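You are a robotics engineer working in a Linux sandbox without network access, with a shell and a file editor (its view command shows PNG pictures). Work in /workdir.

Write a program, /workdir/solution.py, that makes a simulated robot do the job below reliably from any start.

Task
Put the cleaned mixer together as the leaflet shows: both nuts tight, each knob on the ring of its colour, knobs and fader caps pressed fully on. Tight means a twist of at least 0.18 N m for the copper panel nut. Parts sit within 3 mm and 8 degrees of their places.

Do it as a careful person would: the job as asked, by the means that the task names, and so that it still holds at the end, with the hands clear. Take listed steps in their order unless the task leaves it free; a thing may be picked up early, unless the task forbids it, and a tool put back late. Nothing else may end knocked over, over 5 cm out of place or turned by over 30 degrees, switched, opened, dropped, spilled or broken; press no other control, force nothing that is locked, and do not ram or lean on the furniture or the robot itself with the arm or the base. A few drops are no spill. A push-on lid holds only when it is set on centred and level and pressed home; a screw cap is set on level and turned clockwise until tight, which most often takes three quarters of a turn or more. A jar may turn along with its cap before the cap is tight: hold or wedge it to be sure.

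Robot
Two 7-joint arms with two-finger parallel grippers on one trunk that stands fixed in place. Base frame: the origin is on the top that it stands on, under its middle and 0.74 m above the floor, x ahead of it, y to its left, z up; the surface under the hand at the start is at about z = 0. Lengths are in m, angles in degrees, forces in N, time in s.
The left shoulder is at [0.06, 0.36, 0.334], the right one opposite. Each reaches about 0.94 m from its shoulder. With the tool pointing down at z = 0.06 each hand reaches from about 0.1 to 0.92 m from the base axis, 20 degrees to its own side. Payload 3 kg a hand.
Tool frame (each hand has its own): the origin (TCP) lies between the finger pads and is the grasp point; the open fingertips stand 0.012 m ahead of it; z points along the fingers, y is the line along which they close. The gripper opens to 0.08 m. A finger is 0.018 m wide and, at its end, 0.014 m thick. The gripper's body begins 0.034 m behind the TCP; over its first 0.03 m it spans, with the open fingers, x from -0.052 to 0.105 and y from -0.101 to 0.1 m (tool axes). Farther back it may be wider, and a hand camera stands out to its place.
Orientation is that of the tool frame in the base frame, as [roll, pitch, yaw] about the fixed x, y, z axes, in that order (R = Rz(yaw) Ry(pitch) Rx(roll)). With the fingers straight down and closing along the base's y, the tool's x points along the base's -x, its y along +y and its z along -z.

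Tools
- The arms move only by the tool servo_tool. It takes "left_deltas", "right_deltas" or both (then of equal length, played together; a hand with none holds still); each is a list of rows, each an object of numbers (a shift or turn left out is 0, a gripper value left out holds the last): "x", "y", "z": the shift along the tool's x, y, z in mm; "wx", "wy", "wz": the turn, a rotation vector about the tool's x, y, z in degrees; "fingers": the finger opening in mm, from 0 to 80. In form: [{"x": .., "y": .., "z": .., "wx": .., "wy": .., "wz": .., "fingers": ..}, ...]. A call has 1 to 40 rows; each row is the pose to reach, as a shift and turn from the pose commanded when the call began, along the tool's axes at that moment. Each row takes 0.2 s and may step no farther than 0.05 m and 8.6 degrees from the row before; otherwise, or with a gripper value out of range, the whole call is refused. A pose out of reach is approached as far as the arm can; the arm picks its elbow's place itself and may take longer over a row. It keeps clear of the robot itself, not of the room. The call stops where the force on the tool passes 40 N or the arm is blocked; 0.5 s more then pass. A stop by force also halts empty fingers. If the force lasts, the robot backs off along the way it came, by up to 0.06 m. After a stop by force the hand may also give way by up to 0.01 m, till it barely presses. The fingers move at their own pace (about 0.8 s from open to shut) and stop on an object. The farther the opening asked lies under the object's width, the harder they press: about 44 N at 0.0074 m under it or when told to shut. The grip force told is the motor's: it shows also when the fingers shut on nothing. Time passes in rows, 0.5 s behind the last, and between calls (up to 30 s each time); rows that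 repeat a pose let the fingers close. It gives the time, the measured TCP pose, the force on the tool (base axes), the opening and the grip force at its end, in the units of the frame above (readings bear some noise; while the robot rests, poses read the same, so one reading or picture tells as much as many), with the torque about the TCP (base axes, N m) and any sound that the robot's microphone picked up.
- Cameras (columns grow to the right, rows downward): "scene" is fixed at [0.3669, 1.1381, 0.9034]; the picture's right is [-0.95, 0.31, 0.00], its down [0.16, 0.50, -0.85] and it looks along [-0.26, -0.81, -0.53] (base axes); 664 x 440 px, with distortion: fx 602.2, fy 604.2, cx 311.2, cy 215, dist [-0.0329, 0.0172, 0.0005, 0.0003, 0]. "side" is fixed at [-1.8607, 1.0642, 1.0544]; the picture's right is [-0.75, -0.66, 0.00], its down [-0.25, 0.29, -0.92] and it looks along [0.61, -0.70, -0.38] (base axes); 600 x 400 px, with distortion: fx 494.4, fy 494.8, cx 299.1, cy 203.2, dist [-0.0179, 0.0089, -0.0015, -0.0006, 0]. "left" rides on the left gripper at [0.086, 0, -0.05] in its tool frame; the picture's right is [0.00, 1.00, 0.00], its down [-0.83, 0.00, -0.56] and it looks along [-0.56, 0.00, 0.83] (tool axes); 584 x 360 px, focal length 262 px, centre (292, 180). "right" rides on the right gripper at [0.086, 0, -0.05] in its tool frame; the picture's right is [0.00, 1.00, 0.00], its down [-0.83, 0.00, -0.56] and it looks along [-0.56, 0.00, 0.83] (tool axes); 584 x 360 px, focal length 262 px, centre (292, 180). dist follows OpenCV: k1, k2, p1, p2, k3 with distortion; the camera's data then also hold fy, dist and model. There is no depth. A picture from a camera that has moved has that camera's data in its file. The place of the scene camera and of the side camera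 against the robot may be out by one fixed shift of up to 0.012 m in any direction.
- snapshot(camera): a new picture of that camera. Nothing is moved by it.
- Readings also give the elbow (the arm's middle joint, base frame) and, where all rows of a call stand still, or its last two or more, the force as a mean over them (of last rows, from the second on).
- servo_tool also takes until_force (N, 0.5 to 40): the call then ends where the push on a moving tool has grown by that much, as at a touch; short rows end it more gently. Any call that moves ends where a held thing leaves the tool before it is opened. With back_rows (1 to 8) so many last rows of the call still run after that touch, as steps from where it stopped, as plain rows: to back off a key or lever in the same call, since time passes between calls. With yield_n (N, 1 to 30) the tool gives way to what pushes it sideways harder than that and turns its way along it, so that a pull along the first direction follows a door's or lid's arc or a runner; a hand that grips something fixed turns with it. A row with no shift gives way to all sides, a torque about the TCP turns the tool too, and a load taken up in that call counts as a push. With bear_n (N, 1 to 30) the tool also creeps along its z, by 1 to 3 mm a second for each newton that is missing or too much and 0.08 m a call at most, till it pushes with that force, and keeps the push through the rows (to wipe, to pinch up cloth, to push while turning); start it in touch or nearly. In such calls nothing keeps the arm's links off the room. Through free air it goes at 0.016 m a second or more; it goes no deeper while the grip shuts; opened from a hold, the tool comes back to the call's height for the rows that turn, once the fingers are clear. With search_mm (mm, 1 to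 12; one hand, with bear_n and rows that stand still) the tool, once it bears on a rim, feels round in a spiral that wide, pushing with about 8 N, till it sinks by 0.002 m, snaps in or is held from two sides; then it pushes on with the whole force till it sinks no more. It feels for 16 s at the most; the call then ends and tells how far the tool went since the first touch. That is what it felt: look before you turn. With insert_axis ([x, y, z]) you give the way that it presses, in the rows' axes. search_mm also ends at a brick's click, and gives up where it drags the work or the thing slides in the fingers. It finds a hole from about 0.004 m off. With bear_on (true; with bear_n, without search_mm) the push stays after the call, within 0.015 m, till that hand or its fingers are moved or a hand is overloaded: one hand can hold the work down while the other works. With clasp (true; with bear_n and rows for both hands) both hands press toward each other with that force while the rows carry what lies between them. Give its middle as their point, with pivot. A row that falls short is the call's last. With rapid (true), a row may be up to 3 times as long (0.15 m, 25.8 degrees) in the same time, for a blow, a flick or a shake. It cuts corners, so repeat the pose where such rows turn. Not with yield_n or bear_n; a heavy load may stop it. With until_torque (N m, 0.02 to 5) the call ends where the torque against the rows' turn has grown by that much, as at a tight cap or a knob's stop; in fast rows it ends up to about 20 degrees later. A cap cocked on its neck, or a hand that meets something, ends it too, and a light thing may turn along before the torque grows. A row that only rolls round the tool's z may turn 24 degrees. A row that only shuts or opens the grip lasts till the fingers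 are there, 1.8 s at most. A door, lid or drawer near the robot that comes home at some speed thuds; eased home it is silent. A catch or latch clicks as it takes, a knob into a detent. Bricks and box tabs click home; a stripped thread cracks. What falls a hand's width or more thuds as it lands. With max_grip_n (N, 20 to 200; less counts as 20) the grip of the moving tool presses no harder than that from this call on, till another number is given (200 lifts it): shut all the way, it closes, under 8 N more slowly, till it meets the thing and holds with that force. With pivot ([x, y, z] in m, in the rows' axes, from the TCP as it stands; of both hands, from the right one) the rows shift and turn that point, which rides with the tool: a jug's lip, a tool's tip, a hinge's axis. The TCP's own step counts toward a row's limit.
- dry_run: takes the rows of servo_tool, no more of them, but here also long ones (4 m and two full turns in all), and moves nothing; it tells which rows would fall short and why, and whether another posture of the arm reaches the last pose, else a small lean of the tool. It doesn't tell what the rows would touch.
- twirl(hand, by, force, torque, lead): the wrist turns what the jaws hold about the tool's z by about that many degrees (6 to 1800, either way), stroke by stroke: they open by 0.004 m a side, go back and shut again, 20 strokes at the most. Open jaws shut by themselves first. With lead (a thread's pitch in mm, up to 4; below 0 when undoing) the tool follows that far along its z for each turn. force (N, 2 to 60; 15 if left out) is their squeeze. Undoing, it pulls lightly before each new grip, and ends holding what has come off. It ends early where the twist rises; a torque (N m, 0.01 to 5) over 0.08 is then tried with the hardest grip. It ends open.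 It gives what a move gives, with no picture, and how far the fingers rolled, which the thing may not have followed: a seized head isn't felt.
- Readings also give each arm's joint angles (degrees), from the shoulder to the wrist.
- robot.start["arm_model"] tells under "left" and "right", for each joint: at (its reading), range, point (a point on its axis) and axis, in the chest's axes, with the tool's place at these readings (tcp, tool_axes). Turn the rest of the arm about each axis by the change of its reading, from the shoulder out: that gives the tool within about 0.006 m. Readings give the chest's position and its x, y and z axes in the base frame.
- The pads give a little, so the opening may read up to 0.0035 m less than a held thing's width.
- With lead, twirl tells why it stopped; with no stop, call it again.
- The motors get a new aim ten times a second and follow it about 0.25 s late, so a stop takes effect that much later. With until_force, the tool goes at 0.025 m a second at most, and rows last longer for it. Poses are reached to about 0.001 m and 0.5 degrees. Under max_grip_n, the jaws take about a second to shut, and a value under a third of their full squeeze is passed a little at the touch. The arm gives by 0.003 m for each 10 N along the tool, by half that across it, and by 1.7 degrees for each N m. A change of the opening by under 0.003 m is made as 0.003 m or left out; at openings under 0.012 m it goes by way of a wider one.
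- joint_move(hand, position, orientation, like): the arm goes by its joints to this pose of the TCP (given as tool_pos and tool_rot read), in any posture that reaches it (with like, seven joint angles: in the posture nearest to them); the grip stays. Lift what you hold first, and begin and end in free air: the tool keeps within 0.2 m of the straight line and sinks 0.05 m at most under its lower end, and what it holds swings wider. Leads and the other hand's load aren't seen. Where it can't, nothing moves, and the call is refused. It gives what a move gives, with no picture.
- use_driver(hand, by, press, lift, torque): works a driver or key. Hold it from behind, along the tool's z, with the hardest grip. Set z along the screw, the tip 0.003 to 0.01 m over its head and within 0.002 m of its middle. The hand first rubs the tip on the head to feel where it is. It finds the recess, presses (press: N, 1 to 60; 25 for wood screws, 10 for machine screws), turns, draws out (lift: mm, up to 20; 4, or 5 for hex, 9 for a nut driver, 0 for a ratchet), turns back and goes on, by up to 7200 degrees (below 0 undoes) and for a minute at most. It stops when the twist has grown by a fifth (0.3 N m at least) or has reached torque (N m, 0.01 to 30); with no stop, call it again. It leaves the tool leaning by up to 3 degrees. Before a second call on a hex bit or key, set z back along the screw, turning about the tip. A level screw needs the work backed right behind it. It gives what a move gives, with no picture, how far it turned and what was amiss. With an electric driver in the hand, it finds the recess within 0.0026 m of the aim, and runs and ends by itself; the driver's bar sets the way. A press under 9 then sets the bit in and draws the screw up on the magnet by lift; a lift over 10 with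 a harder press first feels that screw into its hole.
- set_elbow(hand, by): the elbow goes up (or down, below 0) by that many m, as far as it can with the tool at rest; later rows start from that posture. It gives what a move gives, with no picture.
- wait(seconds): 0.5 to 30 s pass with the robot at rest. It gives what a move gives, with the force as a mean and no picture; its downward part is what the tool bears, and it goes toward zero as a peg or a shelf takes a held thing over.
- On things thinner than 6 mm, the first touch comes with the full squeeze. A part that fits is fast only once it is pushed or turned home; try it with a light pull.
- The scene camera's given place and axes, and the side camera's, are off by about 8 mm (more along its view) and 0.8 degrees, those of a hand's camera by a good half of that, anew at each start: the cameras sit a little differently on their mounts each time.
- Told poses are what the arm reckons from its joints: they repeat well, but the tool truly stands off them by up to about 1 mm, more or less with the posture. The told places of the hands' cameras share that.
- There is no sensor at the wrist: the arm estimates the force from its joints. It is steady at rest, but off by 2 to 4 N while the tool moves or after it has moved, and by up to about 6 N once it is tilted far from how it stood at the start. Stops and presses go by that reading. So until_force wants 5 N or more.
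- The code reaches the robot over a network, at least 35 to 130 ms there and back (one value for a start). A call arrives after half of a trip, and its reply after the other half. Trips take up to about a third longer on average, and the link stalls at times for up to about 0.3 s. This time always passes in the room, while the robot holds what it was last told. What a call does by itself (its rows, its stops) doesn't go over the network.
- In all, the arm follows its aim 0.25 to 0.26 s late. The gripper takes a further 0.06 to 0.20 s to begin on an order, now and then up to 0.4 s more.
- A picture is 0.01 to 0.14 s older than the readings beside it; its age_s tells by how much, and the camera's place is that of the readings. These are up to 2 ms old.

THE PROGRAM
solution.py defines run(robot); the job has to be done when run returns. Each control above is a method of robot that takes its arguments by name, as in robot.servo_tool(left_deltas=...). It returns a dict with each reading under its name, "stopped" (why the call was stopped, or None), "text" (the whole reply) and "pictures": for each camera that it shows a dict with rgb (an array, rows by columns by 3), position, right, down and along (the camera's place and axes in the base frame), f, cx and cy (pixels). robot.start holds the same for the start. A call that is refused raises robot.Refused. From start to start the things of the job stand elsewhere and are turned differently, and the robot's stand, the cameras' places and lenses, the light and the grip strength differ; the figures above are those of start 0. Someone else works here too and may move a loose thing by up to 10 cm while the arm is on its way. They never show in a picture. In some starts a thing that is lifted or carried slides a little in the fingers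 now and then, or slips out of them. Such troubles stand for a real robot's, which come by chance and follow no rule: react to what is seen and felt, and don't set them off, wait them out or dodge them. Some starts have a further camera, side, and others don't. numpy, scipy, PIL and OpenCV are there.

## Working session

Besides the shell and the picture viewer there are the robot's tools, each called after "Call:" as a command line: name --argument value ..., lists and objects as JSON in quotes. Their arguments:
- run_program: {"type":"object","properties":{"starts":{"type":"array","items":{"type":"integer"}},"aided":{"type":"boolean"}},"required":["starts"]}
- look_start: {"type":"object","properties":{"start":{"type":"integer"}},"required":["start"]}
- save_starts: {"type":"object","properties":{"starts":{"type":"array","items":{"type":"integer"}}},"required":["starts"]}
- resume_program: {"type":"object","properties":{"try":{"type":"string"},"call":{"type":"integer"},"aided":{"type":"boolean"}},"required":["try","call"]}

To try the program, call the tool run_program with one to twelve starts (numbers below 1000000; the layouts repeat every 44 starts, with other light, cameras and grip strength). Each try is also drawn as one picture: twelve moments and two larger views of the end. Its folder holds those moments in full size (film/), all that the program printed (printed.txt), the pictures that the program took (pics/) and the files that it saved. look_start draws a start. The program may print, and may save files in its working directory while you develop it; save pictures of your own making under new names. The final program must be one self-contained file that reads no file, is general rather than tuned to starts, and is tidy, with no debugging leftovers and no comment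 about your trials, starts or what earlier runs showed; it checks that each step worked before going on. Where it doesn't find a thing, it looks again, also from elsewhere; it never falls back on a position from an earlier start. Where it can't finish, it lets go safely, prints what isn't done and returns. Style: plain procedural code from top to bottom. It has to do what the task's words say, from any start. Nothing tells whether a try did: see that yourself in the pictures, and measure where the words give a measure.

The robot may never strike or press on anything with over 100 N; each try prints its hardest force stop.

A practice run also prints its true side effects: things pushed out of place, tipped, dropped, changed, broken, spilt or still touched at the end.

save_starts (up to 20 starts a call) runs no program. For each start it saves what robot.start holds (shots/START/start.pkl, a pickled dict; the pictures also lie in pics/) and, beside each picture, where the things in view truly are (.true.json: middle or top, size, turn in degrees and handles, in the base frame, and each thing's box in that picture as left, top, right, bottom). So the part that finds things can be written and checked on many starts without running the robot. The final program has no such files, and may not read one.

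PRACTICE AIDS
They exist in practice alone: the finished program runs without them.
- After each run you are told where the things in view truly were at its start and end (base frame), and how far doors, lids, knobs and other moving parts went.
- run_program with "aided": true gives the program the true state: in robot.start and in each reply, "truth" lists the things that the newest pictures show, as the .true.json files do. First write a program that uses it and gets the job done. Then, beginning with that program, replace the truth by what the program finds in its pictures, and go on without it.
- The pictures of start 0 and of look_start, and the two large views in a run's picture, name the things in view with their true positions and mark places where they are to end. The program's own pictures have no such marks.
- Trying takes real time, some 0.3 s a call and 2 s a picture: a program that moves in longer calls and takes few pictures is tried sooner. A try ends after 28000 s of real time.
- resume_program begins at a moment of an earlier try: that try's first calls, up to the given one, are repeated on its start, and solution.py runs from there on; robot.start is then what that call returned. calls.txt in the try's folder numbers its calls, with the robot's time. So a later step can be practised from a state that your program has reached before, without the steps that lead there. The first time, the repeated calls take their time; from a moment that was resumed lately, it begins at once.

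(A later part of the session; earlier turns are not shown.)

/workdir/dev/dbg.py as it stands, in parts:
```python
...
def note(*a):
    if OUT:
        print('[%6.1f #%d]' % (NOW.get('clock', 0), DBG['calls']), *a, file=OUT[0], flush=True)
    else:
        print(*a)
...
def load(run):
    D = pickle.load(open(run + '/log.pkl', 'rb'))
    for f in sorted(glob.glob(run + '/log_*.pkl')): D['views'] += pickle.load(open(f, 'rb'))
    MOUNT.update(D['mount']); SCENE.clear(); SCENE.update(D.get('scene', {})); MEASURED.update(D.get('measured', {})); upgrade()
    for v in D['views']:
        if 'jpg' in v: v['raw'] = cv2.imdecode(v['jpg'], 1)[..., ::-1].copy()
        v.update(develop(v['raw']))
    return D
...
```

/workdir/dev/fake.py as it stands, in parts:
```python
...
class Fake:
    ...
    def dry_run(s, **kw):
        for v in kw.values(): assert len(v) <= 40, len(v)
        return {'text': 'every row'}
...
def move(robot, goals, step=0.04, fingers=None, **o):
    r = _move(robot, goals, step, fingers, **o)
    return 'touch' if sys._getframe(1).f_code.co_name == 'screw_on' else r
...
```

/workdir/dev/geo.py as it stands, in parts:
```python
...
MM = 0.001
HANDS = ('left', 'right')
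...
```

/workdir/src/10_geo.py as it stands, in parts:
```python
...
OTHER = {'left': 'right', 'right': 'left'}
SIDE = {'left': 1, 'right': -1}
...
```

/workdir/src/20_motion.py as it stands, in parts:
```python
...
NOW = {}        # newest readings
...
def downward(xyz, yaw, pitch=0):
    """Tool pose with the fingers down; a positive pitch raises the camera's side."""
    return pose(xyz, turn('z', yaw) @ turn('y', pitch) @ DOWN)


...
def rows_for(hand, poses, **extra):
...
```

```bash
cd /workdir; cat src/90_small.py src/99_run.py dev/dbg.py dev/build.sh dev/notes.sh
```

```text
# ------------------------------------------------------------------ nuts, knobs and caps

TIGHT = 0.2         # N m
NUT_GRIP = 32       # N; at this squeeze the fingers slip round a nut before they overtighten it
NUT_OPENING = 31 * MM
ON_TOP = {'nut': 10 * MM, 'blue': 7.5 * MM, 'white': 7.5 * MM, 'cap': 5 * MM}       # a part that rests higher has not gone on
PROBES = sorted(((1.5 * (x + y % 2 / 2) * MM, 1.3 * y * MM, 0) for x in range(-2, 3) for y in range(-2, 3)),
                key=lambda p: np.hypot(0.8 * p[0], p[1]) - 0.01 * p[0])[:19]                      # spots to try, in the tool's frame
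DOUBTS = []         # what is on, but not surely tight or home


def check_small_hold(view, grasp, part):
    """Corrects how high a small part sits in the fingers; tells whether it is still about where it was gripped."""
    expected = view['tool'] @ grasp['held']
    T, share = fit([view], MARK[part['kind']], expected, (0.3, 0.3, 3, 0.1, 0.1, 0.1))
    sunk = (expected - T)[2, 3]
    LOG[-1].update(held=grasp['held'], kind=part['kind'])
    note('in hand', part['kind'], (T - expected)[:3, 3] / MM, round(share, 2), check(part['kind'], T))
    if share < 0.4 or not -2 * MM < sunk < 3.5 * MM:
        return False
    grasp['held'] = inv(view['tool']) @ T
    return True


def aim_small(robot, grasp, part, place):
    """Takes the held part over its place and looks at both; gives the tool's pose for the part home, or None."""
    hand, kind = grasp['hand'], part['kind']
    if not carry(robot, grasp, part, raised(tool_at_seat(hand, kind, grasp['held'], seat_on(SCENE['case'], kind, place)), 0.03)):
        return None
    view = look(robot, hand)
    held = apply(inv(SCENE['case']), (tool(hand) @ grasp['held'])[:3, 3]) + np.outer((-0.6, 0.6), SIZE[kind])
    case, share = fit([view], mixer_model([held]), SCENE['case'], (8, 8, 2, 0.3, 0.3, 3), (12, 8, 5, 3, 2))
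    note('mixer', show(case), round(share, 2))
    grasp['mixer lost'] = share < 0.6
    if grasp['mixer lost'] or not check_small_hold(view, grasp, part):
        return None
    note_case(case)
    return tool_at_seat(hand, kind, grasp['held'], pose(seat_on(case, kind, place)[:3, 3], SCENE['case'][:3, :3]))


def twist(robot, hand, degrees, rows, **options):
    """Turns the tool clockwise; tells whether the torque stopped it."""
    reply = servo(robot, {hand: [{'wz': angle} for angle in np.linspace(0, degrees, rows + 1)[1:].tolist()]}, **options)
    return 'torque' in (reply['stopped'] or '')


def thread_takes(robot, hand):
    """Gives the nut its first stroke and tells, by a light pull, whether the thread has taken."""
    move(robot, {hand: raised(tool(hand), -MM)}, MM)
    twist(robot, hand, STROKE, 8)
    start = tool(hand)
    move(robot, {hand: raised(start, 7 * MM)}, MM, until_force=7)
    note('pulled up %.1f' % ((tool(hand) - start)[2, 3] / MM))
    return (tool(hand) - start)[2, 3] < 4 * MM and holding(hand)


def bring_on(robot, grasp, part, place):
    """Lowers the held part onto its stud, shaft or lever, and tries round the spot while it lands on top.
    Gives the tool's pose for the part home, or None."""
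    hand, kind = grasp['hand'], part['kind']
    for probes in (PROBES[:7], PROBES[:1] + PROBES[7:]):
        goal = aim_small(robot, grasp, part, place)
        if goal is None:
            return None
        settle(robot, hand, raised(goal, tool(hand)[2, 3] - goal[2, 3]))
        lower(robot, hand, raised(goal, 0.016), 0.004)
        for k, probe in enumerate(probes):
            aim = goal @ pose(probe)
            if k:
                clear = max(tool(hand)[2, 3] - goal[2, 3], ON_TOP[kind] + 2 * MM) + 2.5 * MM
                move(robot, {hand: [raised(tool(hand), goal[2, 3] + clear - tool(hand)[2, 3]), raised(aim, clear)]}, 0.01)
            height = lower(robot, hand, aim, MM, 4 * MM)
            note('rests at %.1f' % (height / MM), np.array(probe[:2]) / MM)
            if not holding(hand):
                return None
            if height < ON_TOP[kind] and (kind != 'nut' or thread_takes(robot, hand)):
                return aim
    return None


def is_on(views, kind, place):
    """Whether the views show the top of a part of the kind at that place of the mixer."""
    seat = seat_on(SCENE['case'], kind, place)
    fits = [fit([view], MARK[kind], seat, (2, 2, 0.5, 0.1, 0.1, 2), (4, 3, 2)) for view in views]
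    note('  on?', kind, place, [(round(share, 2), round(gap(T, seat)[0] / MM, 1)) for T, share in fits])
    return any(share > 0.5 and gap(T, seat)[0] < 3 * MM for T, share in fits)


def view_mixer(robot, hand):
    """Two views of the closed mixer, from which its pose is brought up to date."""
    views = [view_of(robot, hand, apply(SCENE['case'], (0.03, 0, 0.03)), 0.18, 0, pitch) for pitch in (30, 12)]
    case, share = fit(views, mixer_model(), SCENE['case'], (8, 8, 1, 0.3, 0.3, 3))
    note('mixer', show(case), round(share, 2))
    if share > 0.6:
        note_case(case)
    return views


def snapped(since):
    return any('snap' in sound for sound in HEARD[since:])


def press_home(robot, grasp, part, place):
    """Puts a knob or cap on and presses till it snaps, if need be with the fingertips on its top."""
    hand, kind, since = grasp['hand'], part['kind'], len(HEARD)
    goal = bring_on(robot, grasp, part, place)
    if goal is None:
        return False
    for force in (20, 28, 30):
        if not snapped(since):
            servo(robot, {hand: [{}] * 5}, bear_n=force)
    note('pressed to %.1f' % ((tool(hand)[2, 3] - goal[2, 3]) / MM), HEARD[since:])
    let_go(robot, grasp)
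    top = downward((goal @ grasp['held'])[:3, 3] + (0, 0, SIZE[kind][2] / 2 + 0.012), yaw_of(SCENE['case']))
    for force in (28, 34):
        if not snapped(since):
            move(robot, {hand: raised(top, 0.02)}, 0.02, 0)
            grip(robot, hand, 0)
            lower(robot, hand, top, 0.002, 3 * MM)
            move(robot, {hand: raised(top, -0.014)}, MM, until_force=force)
            note('fingertip press', HEARD[since:])
            rise(robot, hand, 0.04)
    if not snapped(since):
        if not is_on(view_mixer(robot, hand), kind, place):
            return False
        DOUBTS.append(f'the {NAMES[kind]} at {place} mm was not heard to snap home')
    return True


def is_tight(robot, hand):
    """Takes the nut anew, arriving clockwise so that the wrist's friction is settled, and tries its torque."""
    servo(robot, {hand: [{'wz': angle} for angle in (-20, -40, -60, -55, -50)] + [{'wz': -50, 'fingers': 0}] * 3})
    tight = holding(hand) and twist(robot, hand, 50, 20, until_torque=TIGHT)
    grip(robot, hand, NUT_OPENING)
    return tight


def screw_on(robot, grasp, nut, place):
    """Puts a nut on its stud, runs it down the thread of about six turns and goes on till it is tight."""
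    hand = grasp['hand']
    goal = bring_on(robot, grasp, nut, place)
    if goal is None:
        return False
    home = downward((goal @ grasp['held'])[:3, 3] + (0, 0, 7.5 * MM), yaw_of(SCENE['case']) - STROKE / 2)
    angles = np.linspace(0, -STROKE, 5).tolist()
    stroke = [{'wz': a} for a in angles[1:]] + [{'wz': a, 'fingers': 0} for a in angles[::-1]] + [{'fingers': NUT_OPENING / MM}]
    grip(robot, hand, NUT_OPENING)
    for k in range(14):
        settle(robot, hand, raised(home, max(0, 5 - k) * MM))
        servo(robot, {hand: stroke * (4 if k < 6 else 2)}, max_grip_n=NUT_GRIP)
        if k >= 6 and is_tight(robot, hand):
            note('tight at round', k)
            break
    else:
        DOUBTS.append(f'the nut at {place} mm was not felt to be tight')
    let_go(robot, grasp, 4 * MM)
    return True


def clear_round(robot, part):
    """Takes away the nearest neighbour of a part that the hand cannot get at."""
    for other in sorted(SCENE['loose'], key=lambda p: gap(p['pose'], part['pose'])[0])[1:4]:
        grasp = gap(other['pose'], part['pose'])[0] < 0.11 and pick_up(robot, other, None)
        if isinstance(grasp, dict):
            set_down(robot, grasp, other)
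            return


def ease(part):
    column = min(norm(from_shoulder(hand, part['pose'][:3, 3])) for hand in HANDS)
    return part.get('trouble', 0) + 3 * (part['sure'] < 0.45) + tilt_of(part['pose']) / 360 - column


def fit_small(robot, kind, place):
    """Fits a loose part of the kind. One that lies or hangs awkwardly is first stood up on the board."""
    near = SCENE['case'][:3, 3] - (0.17, 0, 0)
    for _ in range(14):
        if not loose(kind) and not find_part(robot, kind, near):
            return False
        part = min(loose(kind), key=ease)
        TAG[0] = kind
        grasp = pick_up(robot, part, seat_on(SCENE['case'], kind, place))
        near = part['pose'][:3, 3]
        if isinstance(grasp, dict):
            hand = grasp['hand']
            if grasp['straight'] and (screw_on if kind == 'nut' else press_home)(robot, grasp, part, place):
                note_fitted(part, place)
                return True
            standing = holding(hand) and set_down(robot, grasp, part)
            near = tool(hand)[:3, 3]
            if grasp.get('mixer lost'):
                find_mixer(robot, hand)
            if standing:
                continue
        if grasp in ('blocked', 'missed'):
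            part.update(trouble=part.get('trouble', 0) + 1, failed=[])
            if all(other.get('trouble') for other in loose(kind)):
                clear_round(robot, part)
        else:
            note('lost', kind, 'near', near)
            forget(part)
            look_round(robot, kind, near)
    return False


# ------------------------------------------------------------------ the job

def prepare(robot):
    """Finds the large things and calibrates both cameras; tells whether that worked."""
    views = find_layout(robot)
    if views is None or not all(calibrate(robot, hand) and measure_case(robot, hand) for hand in HANDS):
        return False
    note_layout(views)
    for view in views:
        add_cards(view)
    return True


def fit_small_parts(robot):
    """Fits the nuts, knobs and caps, looks them over and fits again what has come off; gives what is not on."""
    TAG[0] = 'survey'
    if not SCENE['loose']: # dev
        survey(robot)
    for _ in range(2):
        for kind, place in SMALL_STEPS:
            if not is_fitted(kind, place): checkpoint('step%d' % SMALL_STEPS.index((kind, place)))
            if not is_fitted(kind, place) and not fit_small(robot, kind, place):
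                return [step for step in SMALL_STEPS if not is_fitted(*step)]
        checkpoint('final')
        TAG[0] = 'final'
        views = view_mixer(robot, 'left')
        missing = [(kind, place) for kind, place in SMALL_STEPS if not is_on(views, kind, place)]
        if not missing:
            break
        SCENE['fitted'] = [thing for thing in SCENE['fitted'] if (thing['kind'], thing['place']) not in missing]
        SCENE['loose'] = []
    return missing


def assemble(robot):
    """Does the leaflet's steps in their order; gives a list of what is not done."""
    if not MEASURED and not prepare(robot):
        return ['the case and the panel were not found, so nothing is fitted']
    checkpoint('cards')
    if not fit_cards(robot):
        return ['not all cards are in, so the panel, nuts, knobs and caps are off']
    checkpoint('panel')
    if not is_fitted('panel', (0, 0)) and not fit_panel(robot):
        return ['the panel is not seated, so the nuts, knobs and caps are off']
    checkpoint('survey')
    return [f'the {NAMES[kind]} at {place} mm is not on' for kind, place in fit_small_parts(robot)]


def withdraw(robot):
    """Sets down whatever a hand still holds and takes both hands away from the work."""
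    for hand in HANDS:
        if holding(hand):
            lower(robot, hand, raised(tool(hand), 0.013 - tool(hand)[2, 3]), 0.003)
            let_go(robot, {'hand': hand}, 0.014)
    for hand in HANDS:
        if 'case' in SCENE:
            park(robot, hand)


def run(robot):
    NOW.update(robot.start)
    MOUNT.update(left=np.eye(4), right=np.eye(4))
    for state in (SCENE, MEASURED, HEARD, DOUBTS):
        state.clear()
    SCENE.update(cards=[], loose=[], fitted=[])
    robot = begin(robot)
    try:
        undone = assemble(robot)
    except Exception as error:
        note(traceback.format_exc())
        undone = [f'the work broke off with {len(SCENE["fitted"])} of 15 parts fitted: {error!r}']
    withdraw(robot)
    print('Not done: ' + '; '.join(undone + DOUBTS) if undone + DOUBTS else 'The mixer is put together.')
    note('END', undone, DOUBTS)
    dump()
import pickle, time, base64, zlib, traceback
np.set_printoptions(precision=2, suppress=True, linewidth=200)
LOG = []
OUT = []
DBG = {'calls': 0, 'truth': None}
class Proxy:
    def __init__(self, robot):
        self._r = robot; self.start = robot.start; self.Refused = robot.Refused
    def __getattr__(self, name):
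        f = getattr(self._r, name)
        def g(**kw):
            DBG['calls'] += 1
            try:
                r = f(**kw)
            except self.Refused as e:
                note('  REFUSED', name, str(e)[:300]); raise
            if r.get('truth'): DBG['truth'] = r['truth']
            if name not in ('snapshot', 'servo_tool', 'dry_run'):
                NOW.update(r); h = kw.get('hand', 'left')
                note('  ' + name, {k: (np.round(v, 3).tolist() if k in ('position', 'orientation', 'like') else v) for k, v in kw.items() if k not in ('orientation', 'like')}, 'stopped:', r['stopped'], 'pos', np.array(r[h + '_tool_pos']) * 1000, 'F', r[h + '_ft_force'], 'M', r[h + '_moment'], 'w', r[h + '_gripper_width'], 'q', r[h + '_joint angles'], extra_text(r))
            return r
        return g
def begin(robot):
    OUT[:] = [open('notes.txt', 'w')]
    DBG['truth'] = DBG['truth0'] = robot.start.get('truth')
    if robot.start.get('clock', 0) > 1 and STATE: restore(STATE)
    return Proxy(robot)
TAG = ['']
def note(*a):
    if OUT:
        print('[%6.1f #%d]' % (NOW.get('clock', 0), DBG['calls']), *a, file=OUT[0], flush=True)
    else:
        print(*a)
def extra_text(reply):
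    return ' | '.join([l for l in reply['text'].split('\n') if l.split(':')[0] not in KNOWN and 'joints allow' not in l and 'stops so far' not in l and 'mean force' not in l and l != reply['stopped']])[:500]
def trace(rows, options, reply):
    if reply['stopped'] or set(options) - {'until_force', 'max_grip_n'} or DBG.get('verbose') or list(rows.values())[0][-1].get('wz', 0) > 30 and 'x' not in list(rows.values())[0][-1]:
        h = list(rows)[0]
        note('  servo', list(rows), len(rows[h]), options, 'stopped:', short(reply['stopped']), 'pos', np.array(reply[h + '_tool_pos']) * 1000, 'F', reply[h + '_ft_force'], 'M', reply[h + '_moment'], 'w', reply[h + '_gripper_width'], reply[h + '_gripper_force'])
    if extra_text(reply): note('   text:', extra_text(reply))
KNOWN = {'head pan, tilt', 'clock', 'chest position', 'chest axes', 'truth'} | {h + k for h in ('left', 'right') for k in ('_tool_pos', '_tool_rot', '_ft_force', '_moment', '_gripper_width', '_gripper_force', '_joint angles', '_elbow')}
def record(view, pic):
    d = {k: v for k, v in view.items() if k not in ('rgb', 'light')}
    d.update(jpg=cv2.imencode('.jpg', np.asarray(pic['rgb'])[..., ::-1], [cv2.IMWRITE_JPEG_QUALITY, 97, cv2.IMWRITE_JPEG_SAMPLING_FACTOR, cv2.IMWRITE_JPEG_SAMPLING_FACTOR_444])[1], tag=TAG[0], clock=NOW.get('clock'), mount=MOUNT.get(view['hand']), truth=DBG['truth'], q=NOW[view['hand'] + '_joint angles'], call=DBG['calls'])
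    view['id'] = d['id'] = len(LOG)
    LOG.append(d)
def dump(**extra):
    pickle.dump(dict(views=LOG[:40], mount=dict(MOUNT), scene=slim(), measured=MEASURED, **extra), open('log.pkl', 'wb'))
    for k in range(40, len(LOG), 40): pickle.dump(LOG[k:k + 40], open('log_%03d.pkl' % k, 'wb'))
def checkpoint(name):
    if any(abs(DBG['calls'] - c) < 1 for c in DBG.setdefault('cps', [])) and name in ('cards', 'panel'): return
    DBG['cps'].append(DBG['calls'])
    note('CHECKPOINT', name)
    pickle.dump(dict(mount=dict(MOUNT), scene=slim(), measured=MEASURED, calls=DBG['calls'], now={k: v for k, v in NOW.items() if k not in ('pictures', 'text')}, truth0=DBG['truth0']), open('cp_%s.pkl' % name, 'wb'))
def restore(blob):
    d = pickle.loads(zlib.decompress(base64.b64decode(blob)))
    MOUNT.update(d['mount']); SCENE.update(d['scene']); MEASURED.update(d.get('measured', {})); DBG['calls'] = d['calls']; DBG['truth0'] = d['truth0']
    for k, v in d['now'].items(): NOW.setdefault(k, v)
    upgrade()
def upgrade():
    if 'board' not in SCENE and 'case' in SCENE:
        SCENE['board'] = SCENE['case']
        for h in HANDS:
            if (h, 'case') in MEASURED: MEASURED[h] = MEASURED[h, 'case']
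        for c, y in zip([t for t in SCENE['fitted'] if t['kind'] == 'card'], (55, 0, -55)): c['place'] = (0, y)
        if gap(SCENE['panel']['pose'], SCENE['case'])[0] < 0.04: note_fitted(SCENE['panel'], (0, 0))
def show(T):
    return '(%.1f %.1f %.1f | yaw %.1f tilt %.1f)' % (*(T[:3, 3] * 1000), yaw_of(T), tilt_of(T))
def truth_near(name, xyz):
    ts = [t for t in DBG['truth'] or [] if name in t['name']]
    if not ts: return None
    t = min(ts, key=lambda t: norm(np.array(t['centre']) - xyz))
    return t['centre'], t['yaw'], t['tilt']
def load(run):
    D = pickle.load(open(run + '/log.pkl', 'rb'))
    for f in sorted(glob.glob(run + '/log_*.pkl')): D['views'] += pickle.load(open(f, 'rb'))
    MOUNT.update(D['mount']); SCENE.clear(); SCENE.update(D.get('scene', {})); MEASURED.update(D.get('measured', {})); upgrade()
    for v in D['views']:
        if 'jpg' in v: v['raw'] = cv2.imdecode(v['jpg'], 1)[..., ::-1].copy()
        v.update(develop(v['raw']))
    return D
def short(s):
    return s and s.split('; the commanded')[0].replace('the force on the tool changed by as much as was asked', 'touch').replace('stopped in ', '')

def slim():
    return {k: [dict(t, views=[]) if t.get('views') else t for t in v] if isinstance(v, list) else v for k, v in SCENE.items()}
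def describe(T):
    ln, roll = lean_and_roll(T)
    return '(%.0f %.0f %.1f yaw %.0f pitch %.0f)' % (*(T[:3, 3] * 1000), roll, np.degrees(ln @ turn('z', roll)[:, 1]))
TRUE_NAME = {'nut': 'panel nut', 'blue': 'blue knob', 'white': 'white knob', 'cap': 'fader cap', 'card': 'card', 'panel': 'mixer panel'}
def check(kind, T):
    c = apply(T, {'card': (0, 0, 0.0175), 'panel': (0, 0, 0.0135)}.get(kind, (0, 0, 0)))
    t = truth_near(TRUE_NAME[kind], c)
    return '' if t is None else 'TRUE-est %s tilt %d/%d%s' % (np.round((np.array(t[0]) - c) * 1000, 1), t[2], tilt_of(T), ' dyaw %.0f' % wrap(t[1] + 90 - yaw_of(T), 180) if kind in ('card', 'panel', 'cap') else '')
#!/bin/bash
# build.sh main.py [checkpoint.pkl] : development build
cd /workdir; cat src/*.py dev/dbg.py > solution.py
if [ -n "$2" ]; then python3 -c "
import sys,zlib,base64,pickle
b=open('$2','rb').read(); print('STATE =',repr(base64.b64encode(zlib.compress(b)).decode())); print('call',pickle.loads(b)['calls'],file=sys.stderr)" >> solution.py; else echo "STATE = None" >> solution.py; fi
cat "$1" >> solution.py; python3 -c "import ast;ast.parse(open('solution.py').read())"
#!/bin/bash
# notes.sh run [from-call] [to-call] [width]: condensed notes
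python3 - "$@" <<'PY'
import sys,re
a=sys.argv; lo=int(a[2]) if len(a)>2 else 0; hi=int(a[3]) if len(a)>3 else 10**9; W=int(a[4]) if len(a)>4 else 170
n=0; c=0; last=None
for l in open('/workdir/runs/'+a[1]+'/notes.txt'):
    m=re.match(r'\[ *([\d.]+) #(\d+)\]',l)
    if m: c=int(m[2])
    if not lo<=c<=hi: continue
    if 'dry run fails' in l: n+=1; continue
    if n: print('   (%d dry runs failed)'%n); n=0
    l=re.sub(r"np.float64|servo |stopped: |\(\w+ hand\)|, 'insert_axis': \[.*?\]|'","",l.rstrip())
    l=re.sub(r' +',' ',l)
    body=l.split(']',1)[-1]
    if body!=last: print(l[:W])
    last=body
PY
```

```bash
cd /workdir; ls runs | tail -20; dev/notes.sh 021_start7 280 345 260 | head -70
```

```text
018_start12
018_start14
018_start15
018_start17
018_start2
018_start3
018_start8
019_start2
020_start15
021_start0
021_start10
021_start11
021_start14
021_start2
021_start4
021_start5
021_start6
021_start7
021_start8
022_start7
[ 630.5 #280] CHECKPOINT step4
[ 630.5 #281] grasp blue left (241 -363 28.5 yaw -150 pitch 0) straight cost 8 open 28
[ 639.0 #283] text: left hand out of reach, approached as far as the arm can: row 10 (row 10: the arm would meet the other arm; short by 0.01 m and 0.0 degrees)
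[ 639.0 #283] travel stopped left out of reach (251.7 -363.1 89.5 | yaw 30.1 tilt 179.9) goal (240.8 -362.7 88.5 | yaw 30.0 tilt 180.0)
[ 640.7 #284] text: left hand out of reach, approached as far as the arm can: row 2 (row 2: the arm would meet the other arm; short by 0.008 m and 0.0 degrees)
[ 640.7 #285] grasp blue left (241 -363 28.5 yaw -165 pitch 0) straight cost 8 open 28
[ 643.5 #286] text: left hand out of reach, approached as far as the arm can: row 1 (row 1: the arm would meet the other arm; short by 0.013 m and 8.0 degrees)
[ 643.5 #286] travel stopped left out of reach (251.6 -363.2 111.5 | yaw 30.1 tilt 179.6) goal (240.8 -362.7 88.5 | yaw 15.0 tilt 180.0)
[ 644.4 #287] text: left hand out of reach, approached as far as the arm can: row 1 (row 1: the arm would meet the other arm; short by 0.015 m and 0.0 degrees)
[ 644.4 #288] grasp blue left (241 -363 28.5 yaw 180 pitch 0) straight cost 8 open 28
[ 648.4 #289] text: left hand out of reach, approached as far as the arm can: row 8 (row 8: the arm would meet the other arm; short by 0.004 m and 0.0 degrees)
[ 648.4 #289] travel stopped left out of reach (244.0 -362.7 88.3 | yaw 0.2 tilt 179.8) goal (240.8 -362.7 88.5 | yaw -0.0 tilt 180.0)
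[ 649.2 #290] text: left hand out of reach, approached as far as the arm can: row 1 (row 1: the arm would meet the other arm; short by 0.015 m and 0.0 degrees)
[ 649.2 #291] grasp blue left (241 -363 28.5 yaw 165 pitch 0) straight cost 8 open 28
[ 652.0 #292] text: left hand out of reach, approached as far as the arm can: row 2 (row 2: the arm would meet the other arm; short by 0.002 m and 8.0 degrees)
[ 652.0 #292] travel stopped left out of reach (243.8 -362.9 88.6 | yaw -2.3 tilt 179.8) goal (240.8 -362.7 88.5 | yaw -15.0 tilt 180.0)
[ 652.9 #293] text: left hand out of reach, approached as far as the arm can: row 1 (row 1: the arm would meet the other arm; short by 0.015 m and 0.0 degrees)
[ 652.9 #294] grasp blue left (241 -363 28.5 yaw 150 pitch 0) straight cost 8 open 28
[ 656.7 #295] text: left hand out of reach, approached as far as the arm can: row 8 (row 8: the arm would meet the other arm; short by 0.005 m and 0.0 degrees)
[ 656.7 #295] travel stopped left out of reach (245.8 -363.0 88.4 | yaw -30.2 tilt 179.6) goal (240.8 -362.7 88.5 | yaw -30.0 tilt 180.0)
[ 657.6 #296] text: left hand out of reach, approached as far as the arm can: row 1 (row 1: the arm would meet the other arm; short by 0.014 m and 0.0 degrees)
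[ 657.6 #297] grasp blue left (241 -363 28.5 yaw 135 pitch 0) straight cost 8 open 28
[ 660.9 #298] text: left hand out of reach, approached as far as the arm can: row 2 (row 2: the arm would meet the other arm; short by 0.002 m and 7.0 degrees)
[ 660.9 #298] travel stopped left out of reach (243.4 -362.0 89.0 | yaw -37.9 tilt 179.8) goal (240.8 -362.7 88.5 | yaw -45.0 tilt 180.0)
[ 661.7 #299] text: left hand out of reach, approached as far as the arm can: row 1 (row 1: the arm would meet the other arm; short by 0.015 m and 0.0 degrees)
[ 663.9 #300] text: left hand out of reach, approached as far as the arm can: row 1 (row 1: the arm would meet the other arm; short by 0.02 m and 0.0 degrees)
   (1 dry runs failed)
[ 673.9 #313] grasp cap right (277 -450 28.8 yaw -1 pitch 45) move cost 122 open 33
[ 675.2 #314] text: left hand out of reach, approached as far as the arm can: row 1 (row 1: the arm would meet the other arm; short by 0.02 m and 0.0 degrees)
[ 682.5 #321] agreement 0.84
[ 682.5 #321] inspect cap (271.6 -450.0 19.5 | yaw 90.2 tilt 0.0) TRUE-est [-0.6 -0. 0.5] tilt 0/0 dyaw -0
[ 686.6 #322] text: the left forearm leant on something, up to 19 N
[ 687.4 #323] text: left hand out of reach, approached as far as the arm can: row 1 (row 1: the arm would meet the other arm; short by 0.017 m and 1.0 degrees) | the left forearm leant on something, up to 17 N
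[ 689.1 #324] [left] 4 {} row 2 : the arm was blocked (upper arm on the other arm) pos [ 252.5 -360.6 106.4] F [-0.3, -1.7, 0.1] M [0.15, 0.01, 0.25] w 0.06 0.1
[ 689.1 #324] text: left hand out of reach, approached as far as the arm can: row 2 (row 2: the arm would meet the other arm; short by 0.02 m and 0.0 degrees) | the left forearm leant on something, up to 35 N | hardest press of base, trunk or arm so far: 31 N
[ 690.5 #325] [left] 2 {} row 1 : the arm was blocked (arm near the other arm) pos [ 251. -360.8 106.2] F [-0.6, -1.2, 0.6] M [0.25, -0.19, 0.06] w 0.06 0.1
[ 690.5 #325] text: the right upper arm leant on something, up to 10 N | hardest press of base, trunk or arm so far: 31 N
[ 691.4 #326] text: left hand out of reach, approached as far as the arm can: row 1 (row 1: the arm would meet the other arm; short by 0.019 m and 0.0 degrees) | hardest press of base, trunk or arm so far: 31 N
[ 692.3 #327] text: left hand out of reach, approached as far as the arm can: row 1 (row 1: the arm would meet the other arm; short by 0.02 m and 0.0 degrees) | hardest press of base, trunk or arm so far: 31 N
[ 693.1 #329] grasp cap right (277 -450 28.8 yaw 0 pitch 45) move cost 122 open 33
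[ 694.4 #330] text: the right upper arm leant on something, up to 11 N | hardest press of base, trunk or arm so far: 31 N
[ 696.4 #331] [right] 14 {until_force: 7} row 7 : the arm was blocked (arm near the other arm) pos [ 275.5 -449.6 64.8] F [-1.1, 1.8, -0.8] M [-0.13, 0.13, 0.08] w 0.0327 0.0
[ 696.4 #331] text: the right upper arm leant on something, up to 15 N | hardest press of base, trunk or arm so far: 31 N
[ 697.4 #332] [right] 9 {until_force: 7} row 2 : the arm was blocked (arm near the other arm) pos [ 275.4 -449.7 63.4] F [-1.4, 0.5, -0.4] M [-0.01, -0.07, -0.07] w 0.0327 0.1
[ 697.4 #332] text: hardest press of base, trunk or arm so far: 31 N
[ 698.8 #333] [right] 4 {} row 4 : the force on the tool passed its limit at 43 N (the readings are from after the stop) (hand on the other arm) pos [ 272.6 -452.2 108.1] F [-1.8, 2.4, -1.2] M [-0.22, -0.15, 0.12] w 0.0327 0.0
[ 698.8 #333] text: the right upper arm leant on something, up to 14 N | hardest press of base, trunk or arm so far: 31 N
[ 700.9 #334] text: left hand out of reach, approached as far as the arm can: row 1 (row 1: the arm would meet the other arm; short by 0.02 m and 0.0 degrees) | hardest press of base, trunk or arm so far: 31 N
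   (1 dry runs failed)
```

```bash
cd /workdir; cat src/30_vision.py; cat dev/lib.py dev/edit.py
```

```text
# ------------------------------------------------------------------ cameras

CAMERA = pose((0.086, 0, -0.05), np.array([[0, 1, 0], [-0.8264, 0, -0.5631], [-0.5631, 0, 0.8264]]).T)
MOUNT = {}      # per hand: where its camera really sits against its told pose
LIGHT = np.array([1, 1, 1]) / 3
GREEN = np.array([-1.0, 1, 0])
BLUE = np.array([-1.0, 0, 1])


def viewpoint(target, distance, yaw, pitch):
    """Tool pose from which the hand's camera looks at the target."""
    T = downward((0, 0, 0), yaw, pitch)
    return pose(np.asarray(target) - apply(T @ CAMERA, (0, 0, distance))) @ T


def develop(raw):
    """The picture smoothed, and once more on a scale of light on which blur shifts no edge."""
    raw = np.asarray(raw, np.float32)
    return {'rgb': cv2.GaussianBlur(raw, (0, 0), 0.6), 'light': cv2.GaussianBlur((raw / 140) ** 1.5 * 140, (0, 0), 0.6)}


def look(robot, hand):
    pic = robot.snapshot(camera=hand)['pictures'][hand]
    axes = Rotation.from_matrix(np.array([pic['right'], pic['down'], pic['along']]).T).as_matrix()
    view = {'hand': hand, 'told': pose(pic['position'], axes), 'f': pic['f'], 'tool': tool(hand),
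            'centre': np.array([pic['cx'], pic['cy']]) - 0.5, 'opening': opening(hand), **develop(pic['rgb'])}
    record(view, pic)
    return view


def eye(view):
    return view['told'] @ MOUNT[view['hand']]


def project(view, points, camera=None):
    q = apply(inv(eye(view) if camera is None else camera), points)
    return q[..., :2] / np.maximum(q[..., 2:], 1e-3) * view['f'] + view['centre']


def on_level(view, pixels, z):
    """Where the rays through the pixels meet the level z."""
    E, uv = eye(view), (np.asarray(pixels) - view['centre']) / view['f']
    rays = np.concatenate([uv, np.ones(uv.shape[:-1] + (1,))], -1) @ E[:3, :3].T
    return E[:3, 3] + rays * (z - E[2, 3]) / np.minimum(rays[..., 2:], -0.05)


def sample(image, pixels):
    uv = np.asarray(pixels, np.float32)
    grid = uv if uv.ndim == 3 else uv.reshape(1, -1, 2)
    out = cv2.remap(image, grid[..., 0], grid[..., 1], cv2.INTER_LINEAR, borderMode=cv2.BORDER_REPLICATE)
    return out.reshape(uv.shape[:-1] + image.shape[2:])


def in_frame(view, pixels, margin=3):
    return ((pixels > margin) & (pixels < np.array(view['rgb'].shape[1::-1]) - 1 - margin)).all(-1)


def box(x, y, z):
    """A box from its three ranges in mm."""
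    return np.array([x, y, z], float).T * MM


def screened(origin, points, boxes):
    """Which of the points cannot be seen from the origin for the boxes."""
    hidden = np.zeros(len(points), bool)
    rays = points - origin
    rays = np.where(np.abs(rays) < 1e-9, 1e-9, rays)
    for low, high in boxes:
        a, b = (low - origin) / rays, (high - origin) / rays
        enter, leave = np.minimum(a, b).max(1), np.maximum(a, b).min(1)
        hidden |= (enter < leave) & (leave > 0) & (enter < 1 - 0.5 * MM / norm(rays))
    return hidden


def finger_boxes(width, margin=0.0):
    w = width / MM / 2
    return [box((-x - margin, x + margin), sorted((s * (w + y0 - margin), s * (w + y1 + margin))), (z0, z1 + margin))
            for s in (-1, 1) for x, y0, y1, z0, z1 in ((9, 0, 14, -10, 12), (10.5, 3, 21, -22, -10), (11, 3, 27, -40, -22))]


def visible(view, points):
    T = inv(view['tool'])
    behind = screened(apply(T, eye(view)[:3, 3]), apply(T, points), finger_boxes(view['opening'], 1.5))
    return in_frame(view, project(view, points)) & ~behind


# ------------------------------------------------------------------ fitting outlines to pictures
# An outline has one row per edge point: place (3), outward normal (3), the colour weights that are
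# higher inside than outside (3), and how far a wall hangs below it (negative: skip it if the wall shows).

def rectangle(x, y, z, colour, wall=0.0, step=5):
    rows = []
    for k, normal in enumerate((-1, 1)):
        for t in np.linspace(y[0] + 2, y[1] - 2, max(2, int((y[1] - y[0]) / step))):
            rows.append([x[k], t, z, normal, 0, 0])
        for t in np.linspace(x[0] + 2, x[1] - 2, max(2, int((x[1] - x[0]) / step))):
            rows.append([t, y[k], z, 0, normal, 0])
    return np.array([np.r_[np.multiply(r[:3], MM), r[3:], colour, wall * MM] for r in rows])


def circle(x, y, z, radius, colour, count, wall=0.0):
    """With a negative radius the normals point inwards."""
    angles = np.arange(count) * 2 * np.pi / count
    return np.array([np.r_[np.array([x + radius * c, y + radius * s, z]) * MM, c, s, 0, colour, wall * MM]
                     for c, s in zip(np.cos(angles), np.sin(angles))])


def strongest_edge(profiles, offsets, reach):
    """Per profile, the offset (pixels) and height of its steepest fall."""
    fall = profiles[:, :-4] - profiles[:, 4:]
    offsets = offsets[2:-2]
    k = np.argmax((fall * (1 - 0.4 * (offsets / reach) ** 2))[:, 1:-1], 1) + 1
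    a, b, c = (fall[np.arange(len(k)), k + i] for i in (-1, 0, 1))
    return offsets[k] + 0.5 * np.clip(0.5 * (a - c) / np.minimum(a - 2 * b + c, -1e-6), -1, 1), b


def find_edges(view, model, T, reach):
    """Looks across the model's edges; gives their points, the pixels found, the normals there, and which were found."""
    edges, origin = model['edges'], apply(inv(T), eye(view)[:3, 3])
    points, normals = edges[:, :3].copy(), edges[:, 3:6]
    wall = np.where(((origin - points) * normals).sum(1) > 0, edges[:, 9], 0)
    points[:, 2] -= wall
    keep = (wall >= 0) & ~screened(origin, points + normals * 0.6 * MM, model['boxes']) & visible(view, apply(T, points))
    points, normals, colours = points[keep], normals[keep], edges[keep, 6:9]
    if not keep.any():
        return points, np.zeros((0, 2)), np.zeros((0, 2)), np.zeros(0, bool)
    at = project(view, apply(T, points))
    along = unit(project(view, apply(T, points + np.cross(normals, UP) * 0.1 * MM)) - at)
    across = along[:, ::-1] * (1, -1)
    across *= np.sign(((project(view, apply(T, points + normals * 0.1 * MM)) - at) * across).sum(1))[:, None]
    offsets = np.arange(-reach - 1.5, reach + 1.6, 0.5)
    profiles = (sample(view['light'], at[:, None] + across[:, None] * offsets[:, None]) * colours[:, None]).sum(2)
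    offset, height = strongest_edge(profiles, offsets, reach)
    return points, at + across * offset[:, None], across, height > 5


def misses(view, hits, T, camera=None):
    points, pixels, across, _ = hits
    return ((project(view, apply(T, points), camera) - pixels) * across).sum(1)


def fit(views, model, T, slack, reaches=(8, 5, 3, 2), finder=find_edges):
    """Moves pose T, held back by the slack (mm and degrees, own axes), until the model's edges lie on
    those in the views. Gives the pose and the share of the visible edge points that agree."""
    prior, stiffness = inv(T), 0.5 / np.r_[np.multiply(slack[:3], MM), np.radians(slack[3:])]
    for reach in reaches:
        hits = [finder(view, model, T, reach) for view in views]
        found = np.concatenate([h[3] for h in hits])
        if found.sum() < 8:
            return T, 0.0
        for _ in range(3):
            r, *moved = [np.concatenate([misses(view, h, T @ nudge(d)) for view, h in zip(views, hits)])
                         for d in np.vstack([np.zeros(6), np.eye(6) * 1e-6])]
            J = (np.array(moved) - r).T / 1e-6
            weight = found / (1 + (r / max(0.4, reach / 3 - 0.3)) ** 2)
            H = J.T @ (J * weight[:, None]) + np.diag(stiffness ** 2)
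            T = T @ nudge(-np.linalg.solve(H, J.T @ (weight * r) + stiffness ** 2 * six_of(prior @ T)))
    return T, np.mean(found & (np.abs(r) < 1.0))


def match(view, model, z, count=1):
    """Rough poses, with their scores, where the model's picture from above fits the level z."""
    cell = 2.5 * MM
    middle = on_level(view, view['centre'], z)
    xs, ys = (middle[i] + np.arange(-150, 151) * cell for i in (0, 1))
    ground = np.stack(np.broadcast_arrays(xs[None], ys[:, None], z), -1)
    pixels = project(view, ground)
    image = model['channels'](sample(cv2.GaussianBlur(view['rgb'], (0, 0), 1), pixels)).astype(np.float32)
    image[~in_frame(view, pixels)] = 0
    half = int(model['radius'] / cell)
    grid = np.stack(np.meshgrid(*[np.arange(-half, half + 1) * cell / MM] * 2), -1)
    best, best_yaw = np.full((301 - 2 * half,) * 2, -1.0), np.zeros((301 - 2 * half,) * 2)
    for yaw in range(-180, 180, 4):
        local = grid @ turn('z', yaw)[:2, :2]
        pattern = model['pattern'](local[..., 0], local[..., 1]).astype(np.float32)
        score = cv2.matchTemplate(image, pattern, cv2.TM_CCORR) / np.maximum(pattern, 0).sum()
        best_yaw[score > best] = yaw
        best = np.maximum(best, score)
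    results = []
    for _ in range(count):
        row, col = np.unravel_index(np.argmax(best), best.shape)
        T = pose((xs[col + half], ys[row + half], z), turn('z', best_yaw[row, col]))
        results.append((T, best[row, col]))
        local = apply(inv(T), ground[half:-half, half:-half])
        best[(np.abs(local[..., :2]) < model['size']).all(-1)] = -1
    return results


import glob
for _f in sorted(glob.glob('/workdir/src/*.py')) + ['/workdir/dev/dbg.py']:
    exec(compile(open(_f).read(), _f, 'exec'))
def save(f, im): cv2.imwrite(f, np.ascontiguousarray(np.clip(im, 0, 255).astype(np.uint8)[..., ::-1]))
def tile(ims, cols):
    H = max(i.shape[0] for i in ims); W = max(i.shape[1] for i in ims)
    M = np.zeros(((len(ims) + cols - 1) // cols * H, cols * W, 3), np.uint8)
    for k, i in enumerate(ims): M[k // cols * H:k // cols * H + i.shape[0], k % cols * W:k % cols * W + i.shape[1]] = np.clip(i, 0, 255)
    return M
def overlay(view, model, T, sc=2, finder=None):
    im = cv2.resize(np.clip(view['rgb'], 0, 255).astype(np.uint8), None, fx=sc, fy=sc, interpolation=cv2.INTER_CUBIC)
    hits = (finder or find_edges)(view, model, T, 2)
    if len(hits[0]):
        r = misses(view, hits, T)
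        for p, ok, e in zip(project(view, apply(T, hits[0])), hits[3], r):
            cv2.circle(im, tuple(np.round((p + 0.5) * sc - 0.5).astype(int).tolist()), 1, (255, 255, 0) if ok and abs(e) < 1 else (255, 0, 255), -1)
    return im
def old_views(run, tag, hand):
    out = []
    for l in pickle.load(open(run + '/log.pkl', 'rb')):
        if l['tag'] == tag and l['h'] == hand:
            pic = l['pic']
            axes = Rotation.from_matrix(np.array([pic['right'], pic['down'], pic['along']]).T).as_matrix()
            out.append({'hand': hand, 'rgb': cv2.GaussianBlur(np.asarray(pic['rgb'], np.float32), (0, 0), 0.6), 'told': pose(pic['position'], axes), 'f': pic['f'], 'centre': np.array([pic['cx'], pic['cy']]) - 0.5, 'tool': pose(l['pos'], turn('xyz', l['rot'])), 'opening': l['w']})
    return out
def sub(f, a, b, n=1):
    s = open(f).read()
    assert s.count(a) >= 1, (f, a)
    open(f, 'w').write(s.replace(a, b) if n == 0 else s.replace(a, b, n))
def cut(f, start, end, new):
    s = open(f).read(); i = s.index(start); j = s.index(end, i) if end else len(s)
    open(f, 'w').write(s[:i] + new + s[j:])
```

```bash
cd /workdir; cat dev/m_q.py; cat dev/empty.py; ls dev; grep -h "dry run fails" runs/021_start*/notes.txt | sed 's/.*\] //' | sed 's/[0-9.]\+/N/g' | cut -c1-150 | sort | uniq -c | sort -rn | head -12
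```

```text
def assemble(robot):
    for h in HANDS: note(h, describe(tool(h)), NOW[h + '_joint angles'], NOW[h + '_elbow'])
    for c in ('scene', 'side'):
        try:
            cv2.imwrite('now_%s.png' % c, np.asarray(robot.snapshot(camera=c)['pictures'][c]['rgb'])[..., ::-1])
        except Exception as e: note(e)
    return ['probe']
def withdraw(robot): pass

a1.py
a10.py
a11.py
a12.py
a13.py
a14.py
a15.py
a16.py
a17.py
a18.py
a19.py
a2.py
a20.py
a21.py
a3.py
a30.py
a31.py
a32.py
a33.py
a34.py
a35.py
a36.py
a4.py
a40.py
a41.py
a42.py
a43.py
a44.py
a5.py
a6.py
a7.py
a8.py
a9.py
base.py
build.sh
cal_left0.npy
cal_right0.npy
dbg.py
e20.py
edit.py
empty.py
fake.py
geo.py
kin.py
lib.py
m1.py
m2.py
m3.py
m_q.py
m_reach.py
m_stuck.py
mont.py
notes.sh
p1.py
p2.py
p3.py
p4.py
t1.py
t2.py
tools.py
      6 left hand would fall short: row N, N (row N: the arm would meet the other arm; short by N m and N degrees; another posture of the arm reaches
      5 right hand would fall short: row N, N, N (row N: the arm would meet the other arm; short by N m and N degrees; another posture of the arm re
      4 left hand would fall short: row N, N, N (row N: the arm would meet the other arm; short by N m and N degrees; another posture of the arm rea
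      4 left hand would fall short: row N (row N: the arm would meet the other arm; short by N m and N degrees; another posture of the arm reaches the
      3 right hand would fall short: row N (row N: the arm would meet the other arm; short by N m and N degrees; no clear posture reaches the last pos
      2 right hand would fall short: row N, N (row N: the arm would meet the robot's body; short by N m and N degrees; another posture of the arm reache
      1 right hand would fall short: row N, N, N, N (row N: the arm would meet the other arm; short by N m and N degrees; no clear posture reaches 
      1 right hand would fall short: row N, N, N (row N: the arm would meet the other arm; short by N m and N degrees; no clear posture reaches the la
      1 right hand would fall short: row N, N, N (row N: the arm would meet the other arm; short by N m and N degrees; no clear posture reaches the 
      1 right hand would fall short: row N, N (row N: the arm would meet the other arm; short by N m and N degrees; no clear posture reaches the last 
      1 right hand would fall short: row N, N (row N: the arm would meet the other arm; short by N m and N degrees; no clear posture reaches the last
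      1 right hand would fall short: row N (row N: the arm would meet the robot's body; short by N m and N degrees; no clear posture reaches the last 
```

```bash
cd /workdir; python3 - <<'E'
import pickle,numpy as np
s=pickle.load(open('shots/0/start.pkl','rb'))
m=s['arm_model']
for h in ('left','right'):
    print(h, {k:v for k,v in m[h].items() if k!='joints'} if isinstance(m[h],dict) else '')
    for j in (m[h]['joints'] if isinstance(m[h],dict) and 'joints' in m[h] else m[h]): print('  ',j)
E
```

```text
left {'at': [21.94, 17.45, 5.18, 101.08, -1.77, 61.52, 27.69], 'range': [[-164.0, 164.0], [-99.0, 99.0], [-164.0, 164.0], [6.0, 174.0], [-164.0, 164.0], [-33.0, 179.0], [-209.0, 119.0]], 'point': [[0.06, 0.36, 0.0], [0.06, 0.36, 0.0], [0.1479, 0.3246, 0.3015], [0.2178, 0.2884, 0.2769], [0.5526, 0.1152, 0.1664], [0.5526, 0.1152, 0.1664], [0.6306, 0.0743, 0.0595]], 'axis': [[0.0, 0.0, -1.0], [0.3737, 0.9275, 0.0], [-0.2782, 0.1121, -0.954], [0.4521, 0.8916, -0.0271], [-0.7783, 0.4091, 0.4764], [0.4653, 0.8851, 0.0], [-0.0004, 0.0002, 1.0]], 'slides': [False, False, False, False, False, False, False], 'tcp': [0.6306, 0.0742, -0.0405], 'tool_axes': [[-1.0, 0.0007, -0.0004], [0.0007, 1.0, -0.0002], [0.0004, -0.0002, -1.0]]}
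   at
   range
   point
   axis
   slides
   tcp
   tool_axes
right {'at': [1.05, -1.38, 1.04, 124.09, 0.09, 57.31, 2.07], 'range': [[-164.0, 164.0], [-99.0, 99.0], [-164.0, 164.0], [6.0, 174.0], [-164.0, 164.0], [-33.0, 179.0], [-209.0, 119.0]], 'point': [[0.06, -0.36, 0.0], [0.06, -0.36, 0.0], [0.0524, -0.3601, 0.3159], [0.1348, -0.3571, 0.3179], [0.5023, -0.3438, 0.1798], [0.5023, -0.3438, 0.1798], [0.5901, -0.3405, 0.0727]], 'axis': [[0.0, 0.0, 1.0], [-0.0184, 0.9998, 0.0], [-0.024, -0.0004, 0.9997], [-0.0365, 0.9993, -0.0004], [0.8408, 0.0305, -0.5405], [-0.0357, 0.9994, 0.0009], [-0.0005, 0.0009, -1.0]], 'slides': [False, False, False, False, False, False, False], 'tcp': [0.5901, -0.3404, -0.0273], 'tool_axes': [[-1.0, 0.0004, 0.0005], [0.0004, 1.0, 0.0009], [-0.0005, 0.0009, -1.0]]}
   at
   range
   point
   axis
   slides
   tcp
   tool_axes
```

```bash
cd /workdir; cat > dev/m_park.py <<'E'

import re
def assemble(robot):
    for hand in HANDS:
        other = OTHER[hand]
        for like, xyz, yaw in (([-41, -23, 0, 150, 0, 52, -21], (0.36, 0.62, 0.28), 20), ([-15, -24, -25, 150, -12, 53, -11], (0.36, 0.62, 0.28), 20), ([25, -20, -70, 150, -20, 53, -11], (0.36, 0.62, 0.28), 20), ([-80, -20, 0, 150, 0, 53, -11], (0.13, 0.76, 0.28), 60)):
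            goal = downward((xyz[0], xyz[1] * SIDE[other], xyz[2]), yaw * SIDE[other])
            angles = Rotation.from_matrix(goal[:3, :3]).as_euler('xyz', degrees=True)
            try:
                NOW.update(robot.joint_move(hand=other, position=goal[:3, 3].tolist(), orientation=angles.tolist(), like=like))
            except robot.Refused: continue
            move(robot, {hand: downward((0.42, -0.2 * SIDE[hand], 0.2), -30 * SIDE[hand])})
            note('POSTURE', hand, NOW[other + '_joint angles'], 'own', NOW[hand + '_joint angles'])
            for a in (-40, -15, 0, 20, 45, 70):
                out = []
                for z in (0.028, 0.06, 0.09, 0.12):
                    d = np.array([np.cos(np.radians(a)), SIDE[hand] * np.sin(np.radians(a))])
                    radii = np.arange(270, 100, -10)
                    poses = [downward((*(np.array([0.06, -0.36 * SIDE[hand]]) + r * MM * d), z), a * SIDE[hand] - 10 * SIDE[hand]) for r in radii]
                    t = robot.dry_run(**{hand + '_deltas': rows_for(hand, poses)})['text']
                    m = re.search(r'fall short: row (\d+)', t)
                    out.append(int(radii[int(m[1]) - 1]) + 10 if m else 110)
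                note('  dir', a, out)
        goal = downward((0.36, 0.62 * SIDE[other], 0.28), 20 * SIDE[other])
        move(robot, {hand: downward((0.42, 0.3 * SIDE[hand], 0.28), 0)})
        NOW.update(robot.joint_move(hand=other, position=[0.45, 0.3 * SIDE[other], 0.28], orientation=[180, 0, 180], like=[0, -10, 0, 130, 0, 55, 0]))
    return ['probe']
def withdraw(robot): pass
E
dev/build.sh dev/m_park.py
```

```text
(no output)
```

Call:
run_program --starts '[7]' --aided true

```text
start 7: the program ran to its end; ended at 71 s after 212 calls; force stops 0; side effects: none; picture: runs/023_start7/film.png
truly, at the start (base frame, m): channel card middle [0.42, -0.27, 0.031], turned -90.0 degrees; channel card middle [0.501, -0.468, 0.031], turned -160.0 degrees; channel card middle [0.364, -0.493, 0.031], turned 52.0 degrees; mixer panel middle [0.41, 0.16, 0.04], turned -90.0 degrees; copper panel nut middle [0.193, 0.042, 0.007], turned 107.0 degrees; copper panel nut middle [0.195, 0.147, 0.007], turned -79.0 degrees; blue knob middle [0.24, -0.363, 0.021], turned -158.0 degrees; white knob middle [0.166, -0.083, 0.009], turned -40.0 degrees; fader cap middle [0.271, -0.45, 0.02], turned -180.0 degrees; blue knob middle [0.234, -0.212, 0.021], turned 150.0 degrees; white knob middle [0.191, -0.106, 0.009], turned 17.0 degrees; fader cap middle [0.221, -0.461, 0.02], turned -77.0 degrees; blue knob middle [0.266, 0.081, 0.021], turned 120.0 degrees; white knob middle [0.173, -0.212, 0.009], turned 130.0 degrees; fader cap middle [0.265, -0.124, 0.02], turned -16.0 degrees; mixer leaflet middle [0.641, -0.1, 0.133], turned -90.0 degrees
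truly, at the end (base frame, m): channel card middle [0.42, -0.27, 0.031], turned -90.0 degrees; channel card middle [0.501, -0.468, 0.031], turned -160.0 degrees; channel card middle [0.364, -0.493, 0.031], turned 52.0 degrees; mixer panel middle [0.41, 0.16, 0.04], turned -90.0 degrees; copper panel nut middle [0.193, 0.042, 0.007], turned 107.0 degrees; copper panel nut middle [0.195, 0.147, 0.007], turned -79.0 degrees; blue knob middle [0.24, -0.363, 0.021], turned -158.0 degrees; white knob middle [0.166, -0.083, 0.009], turned -40.0 degrees; blue knob middle [0.234, -0.212, 0.021], turned 150.0 degrees; white knob middle [0.191, -0.106, 0.009], turned 17.0 degrees; fader cap middle [0.221, -0.461, 0.02], turned -77.0 degrees; blue knob middle [0.266, 0.081, 0.021], turned 120.0 degrees; white knob middle [0.173, -0.212, 0.009], turned 130.0 degrees; fader cap middle [0.265, -0.124, 0.02], turned -16.0 degrees; mixer case middle [0.415, -0.1, 0.037], turned -90.0 degrees; brown job board middle [0.365, -0.1, 0.012], turned -90.0 degrees
Not done: probe
```

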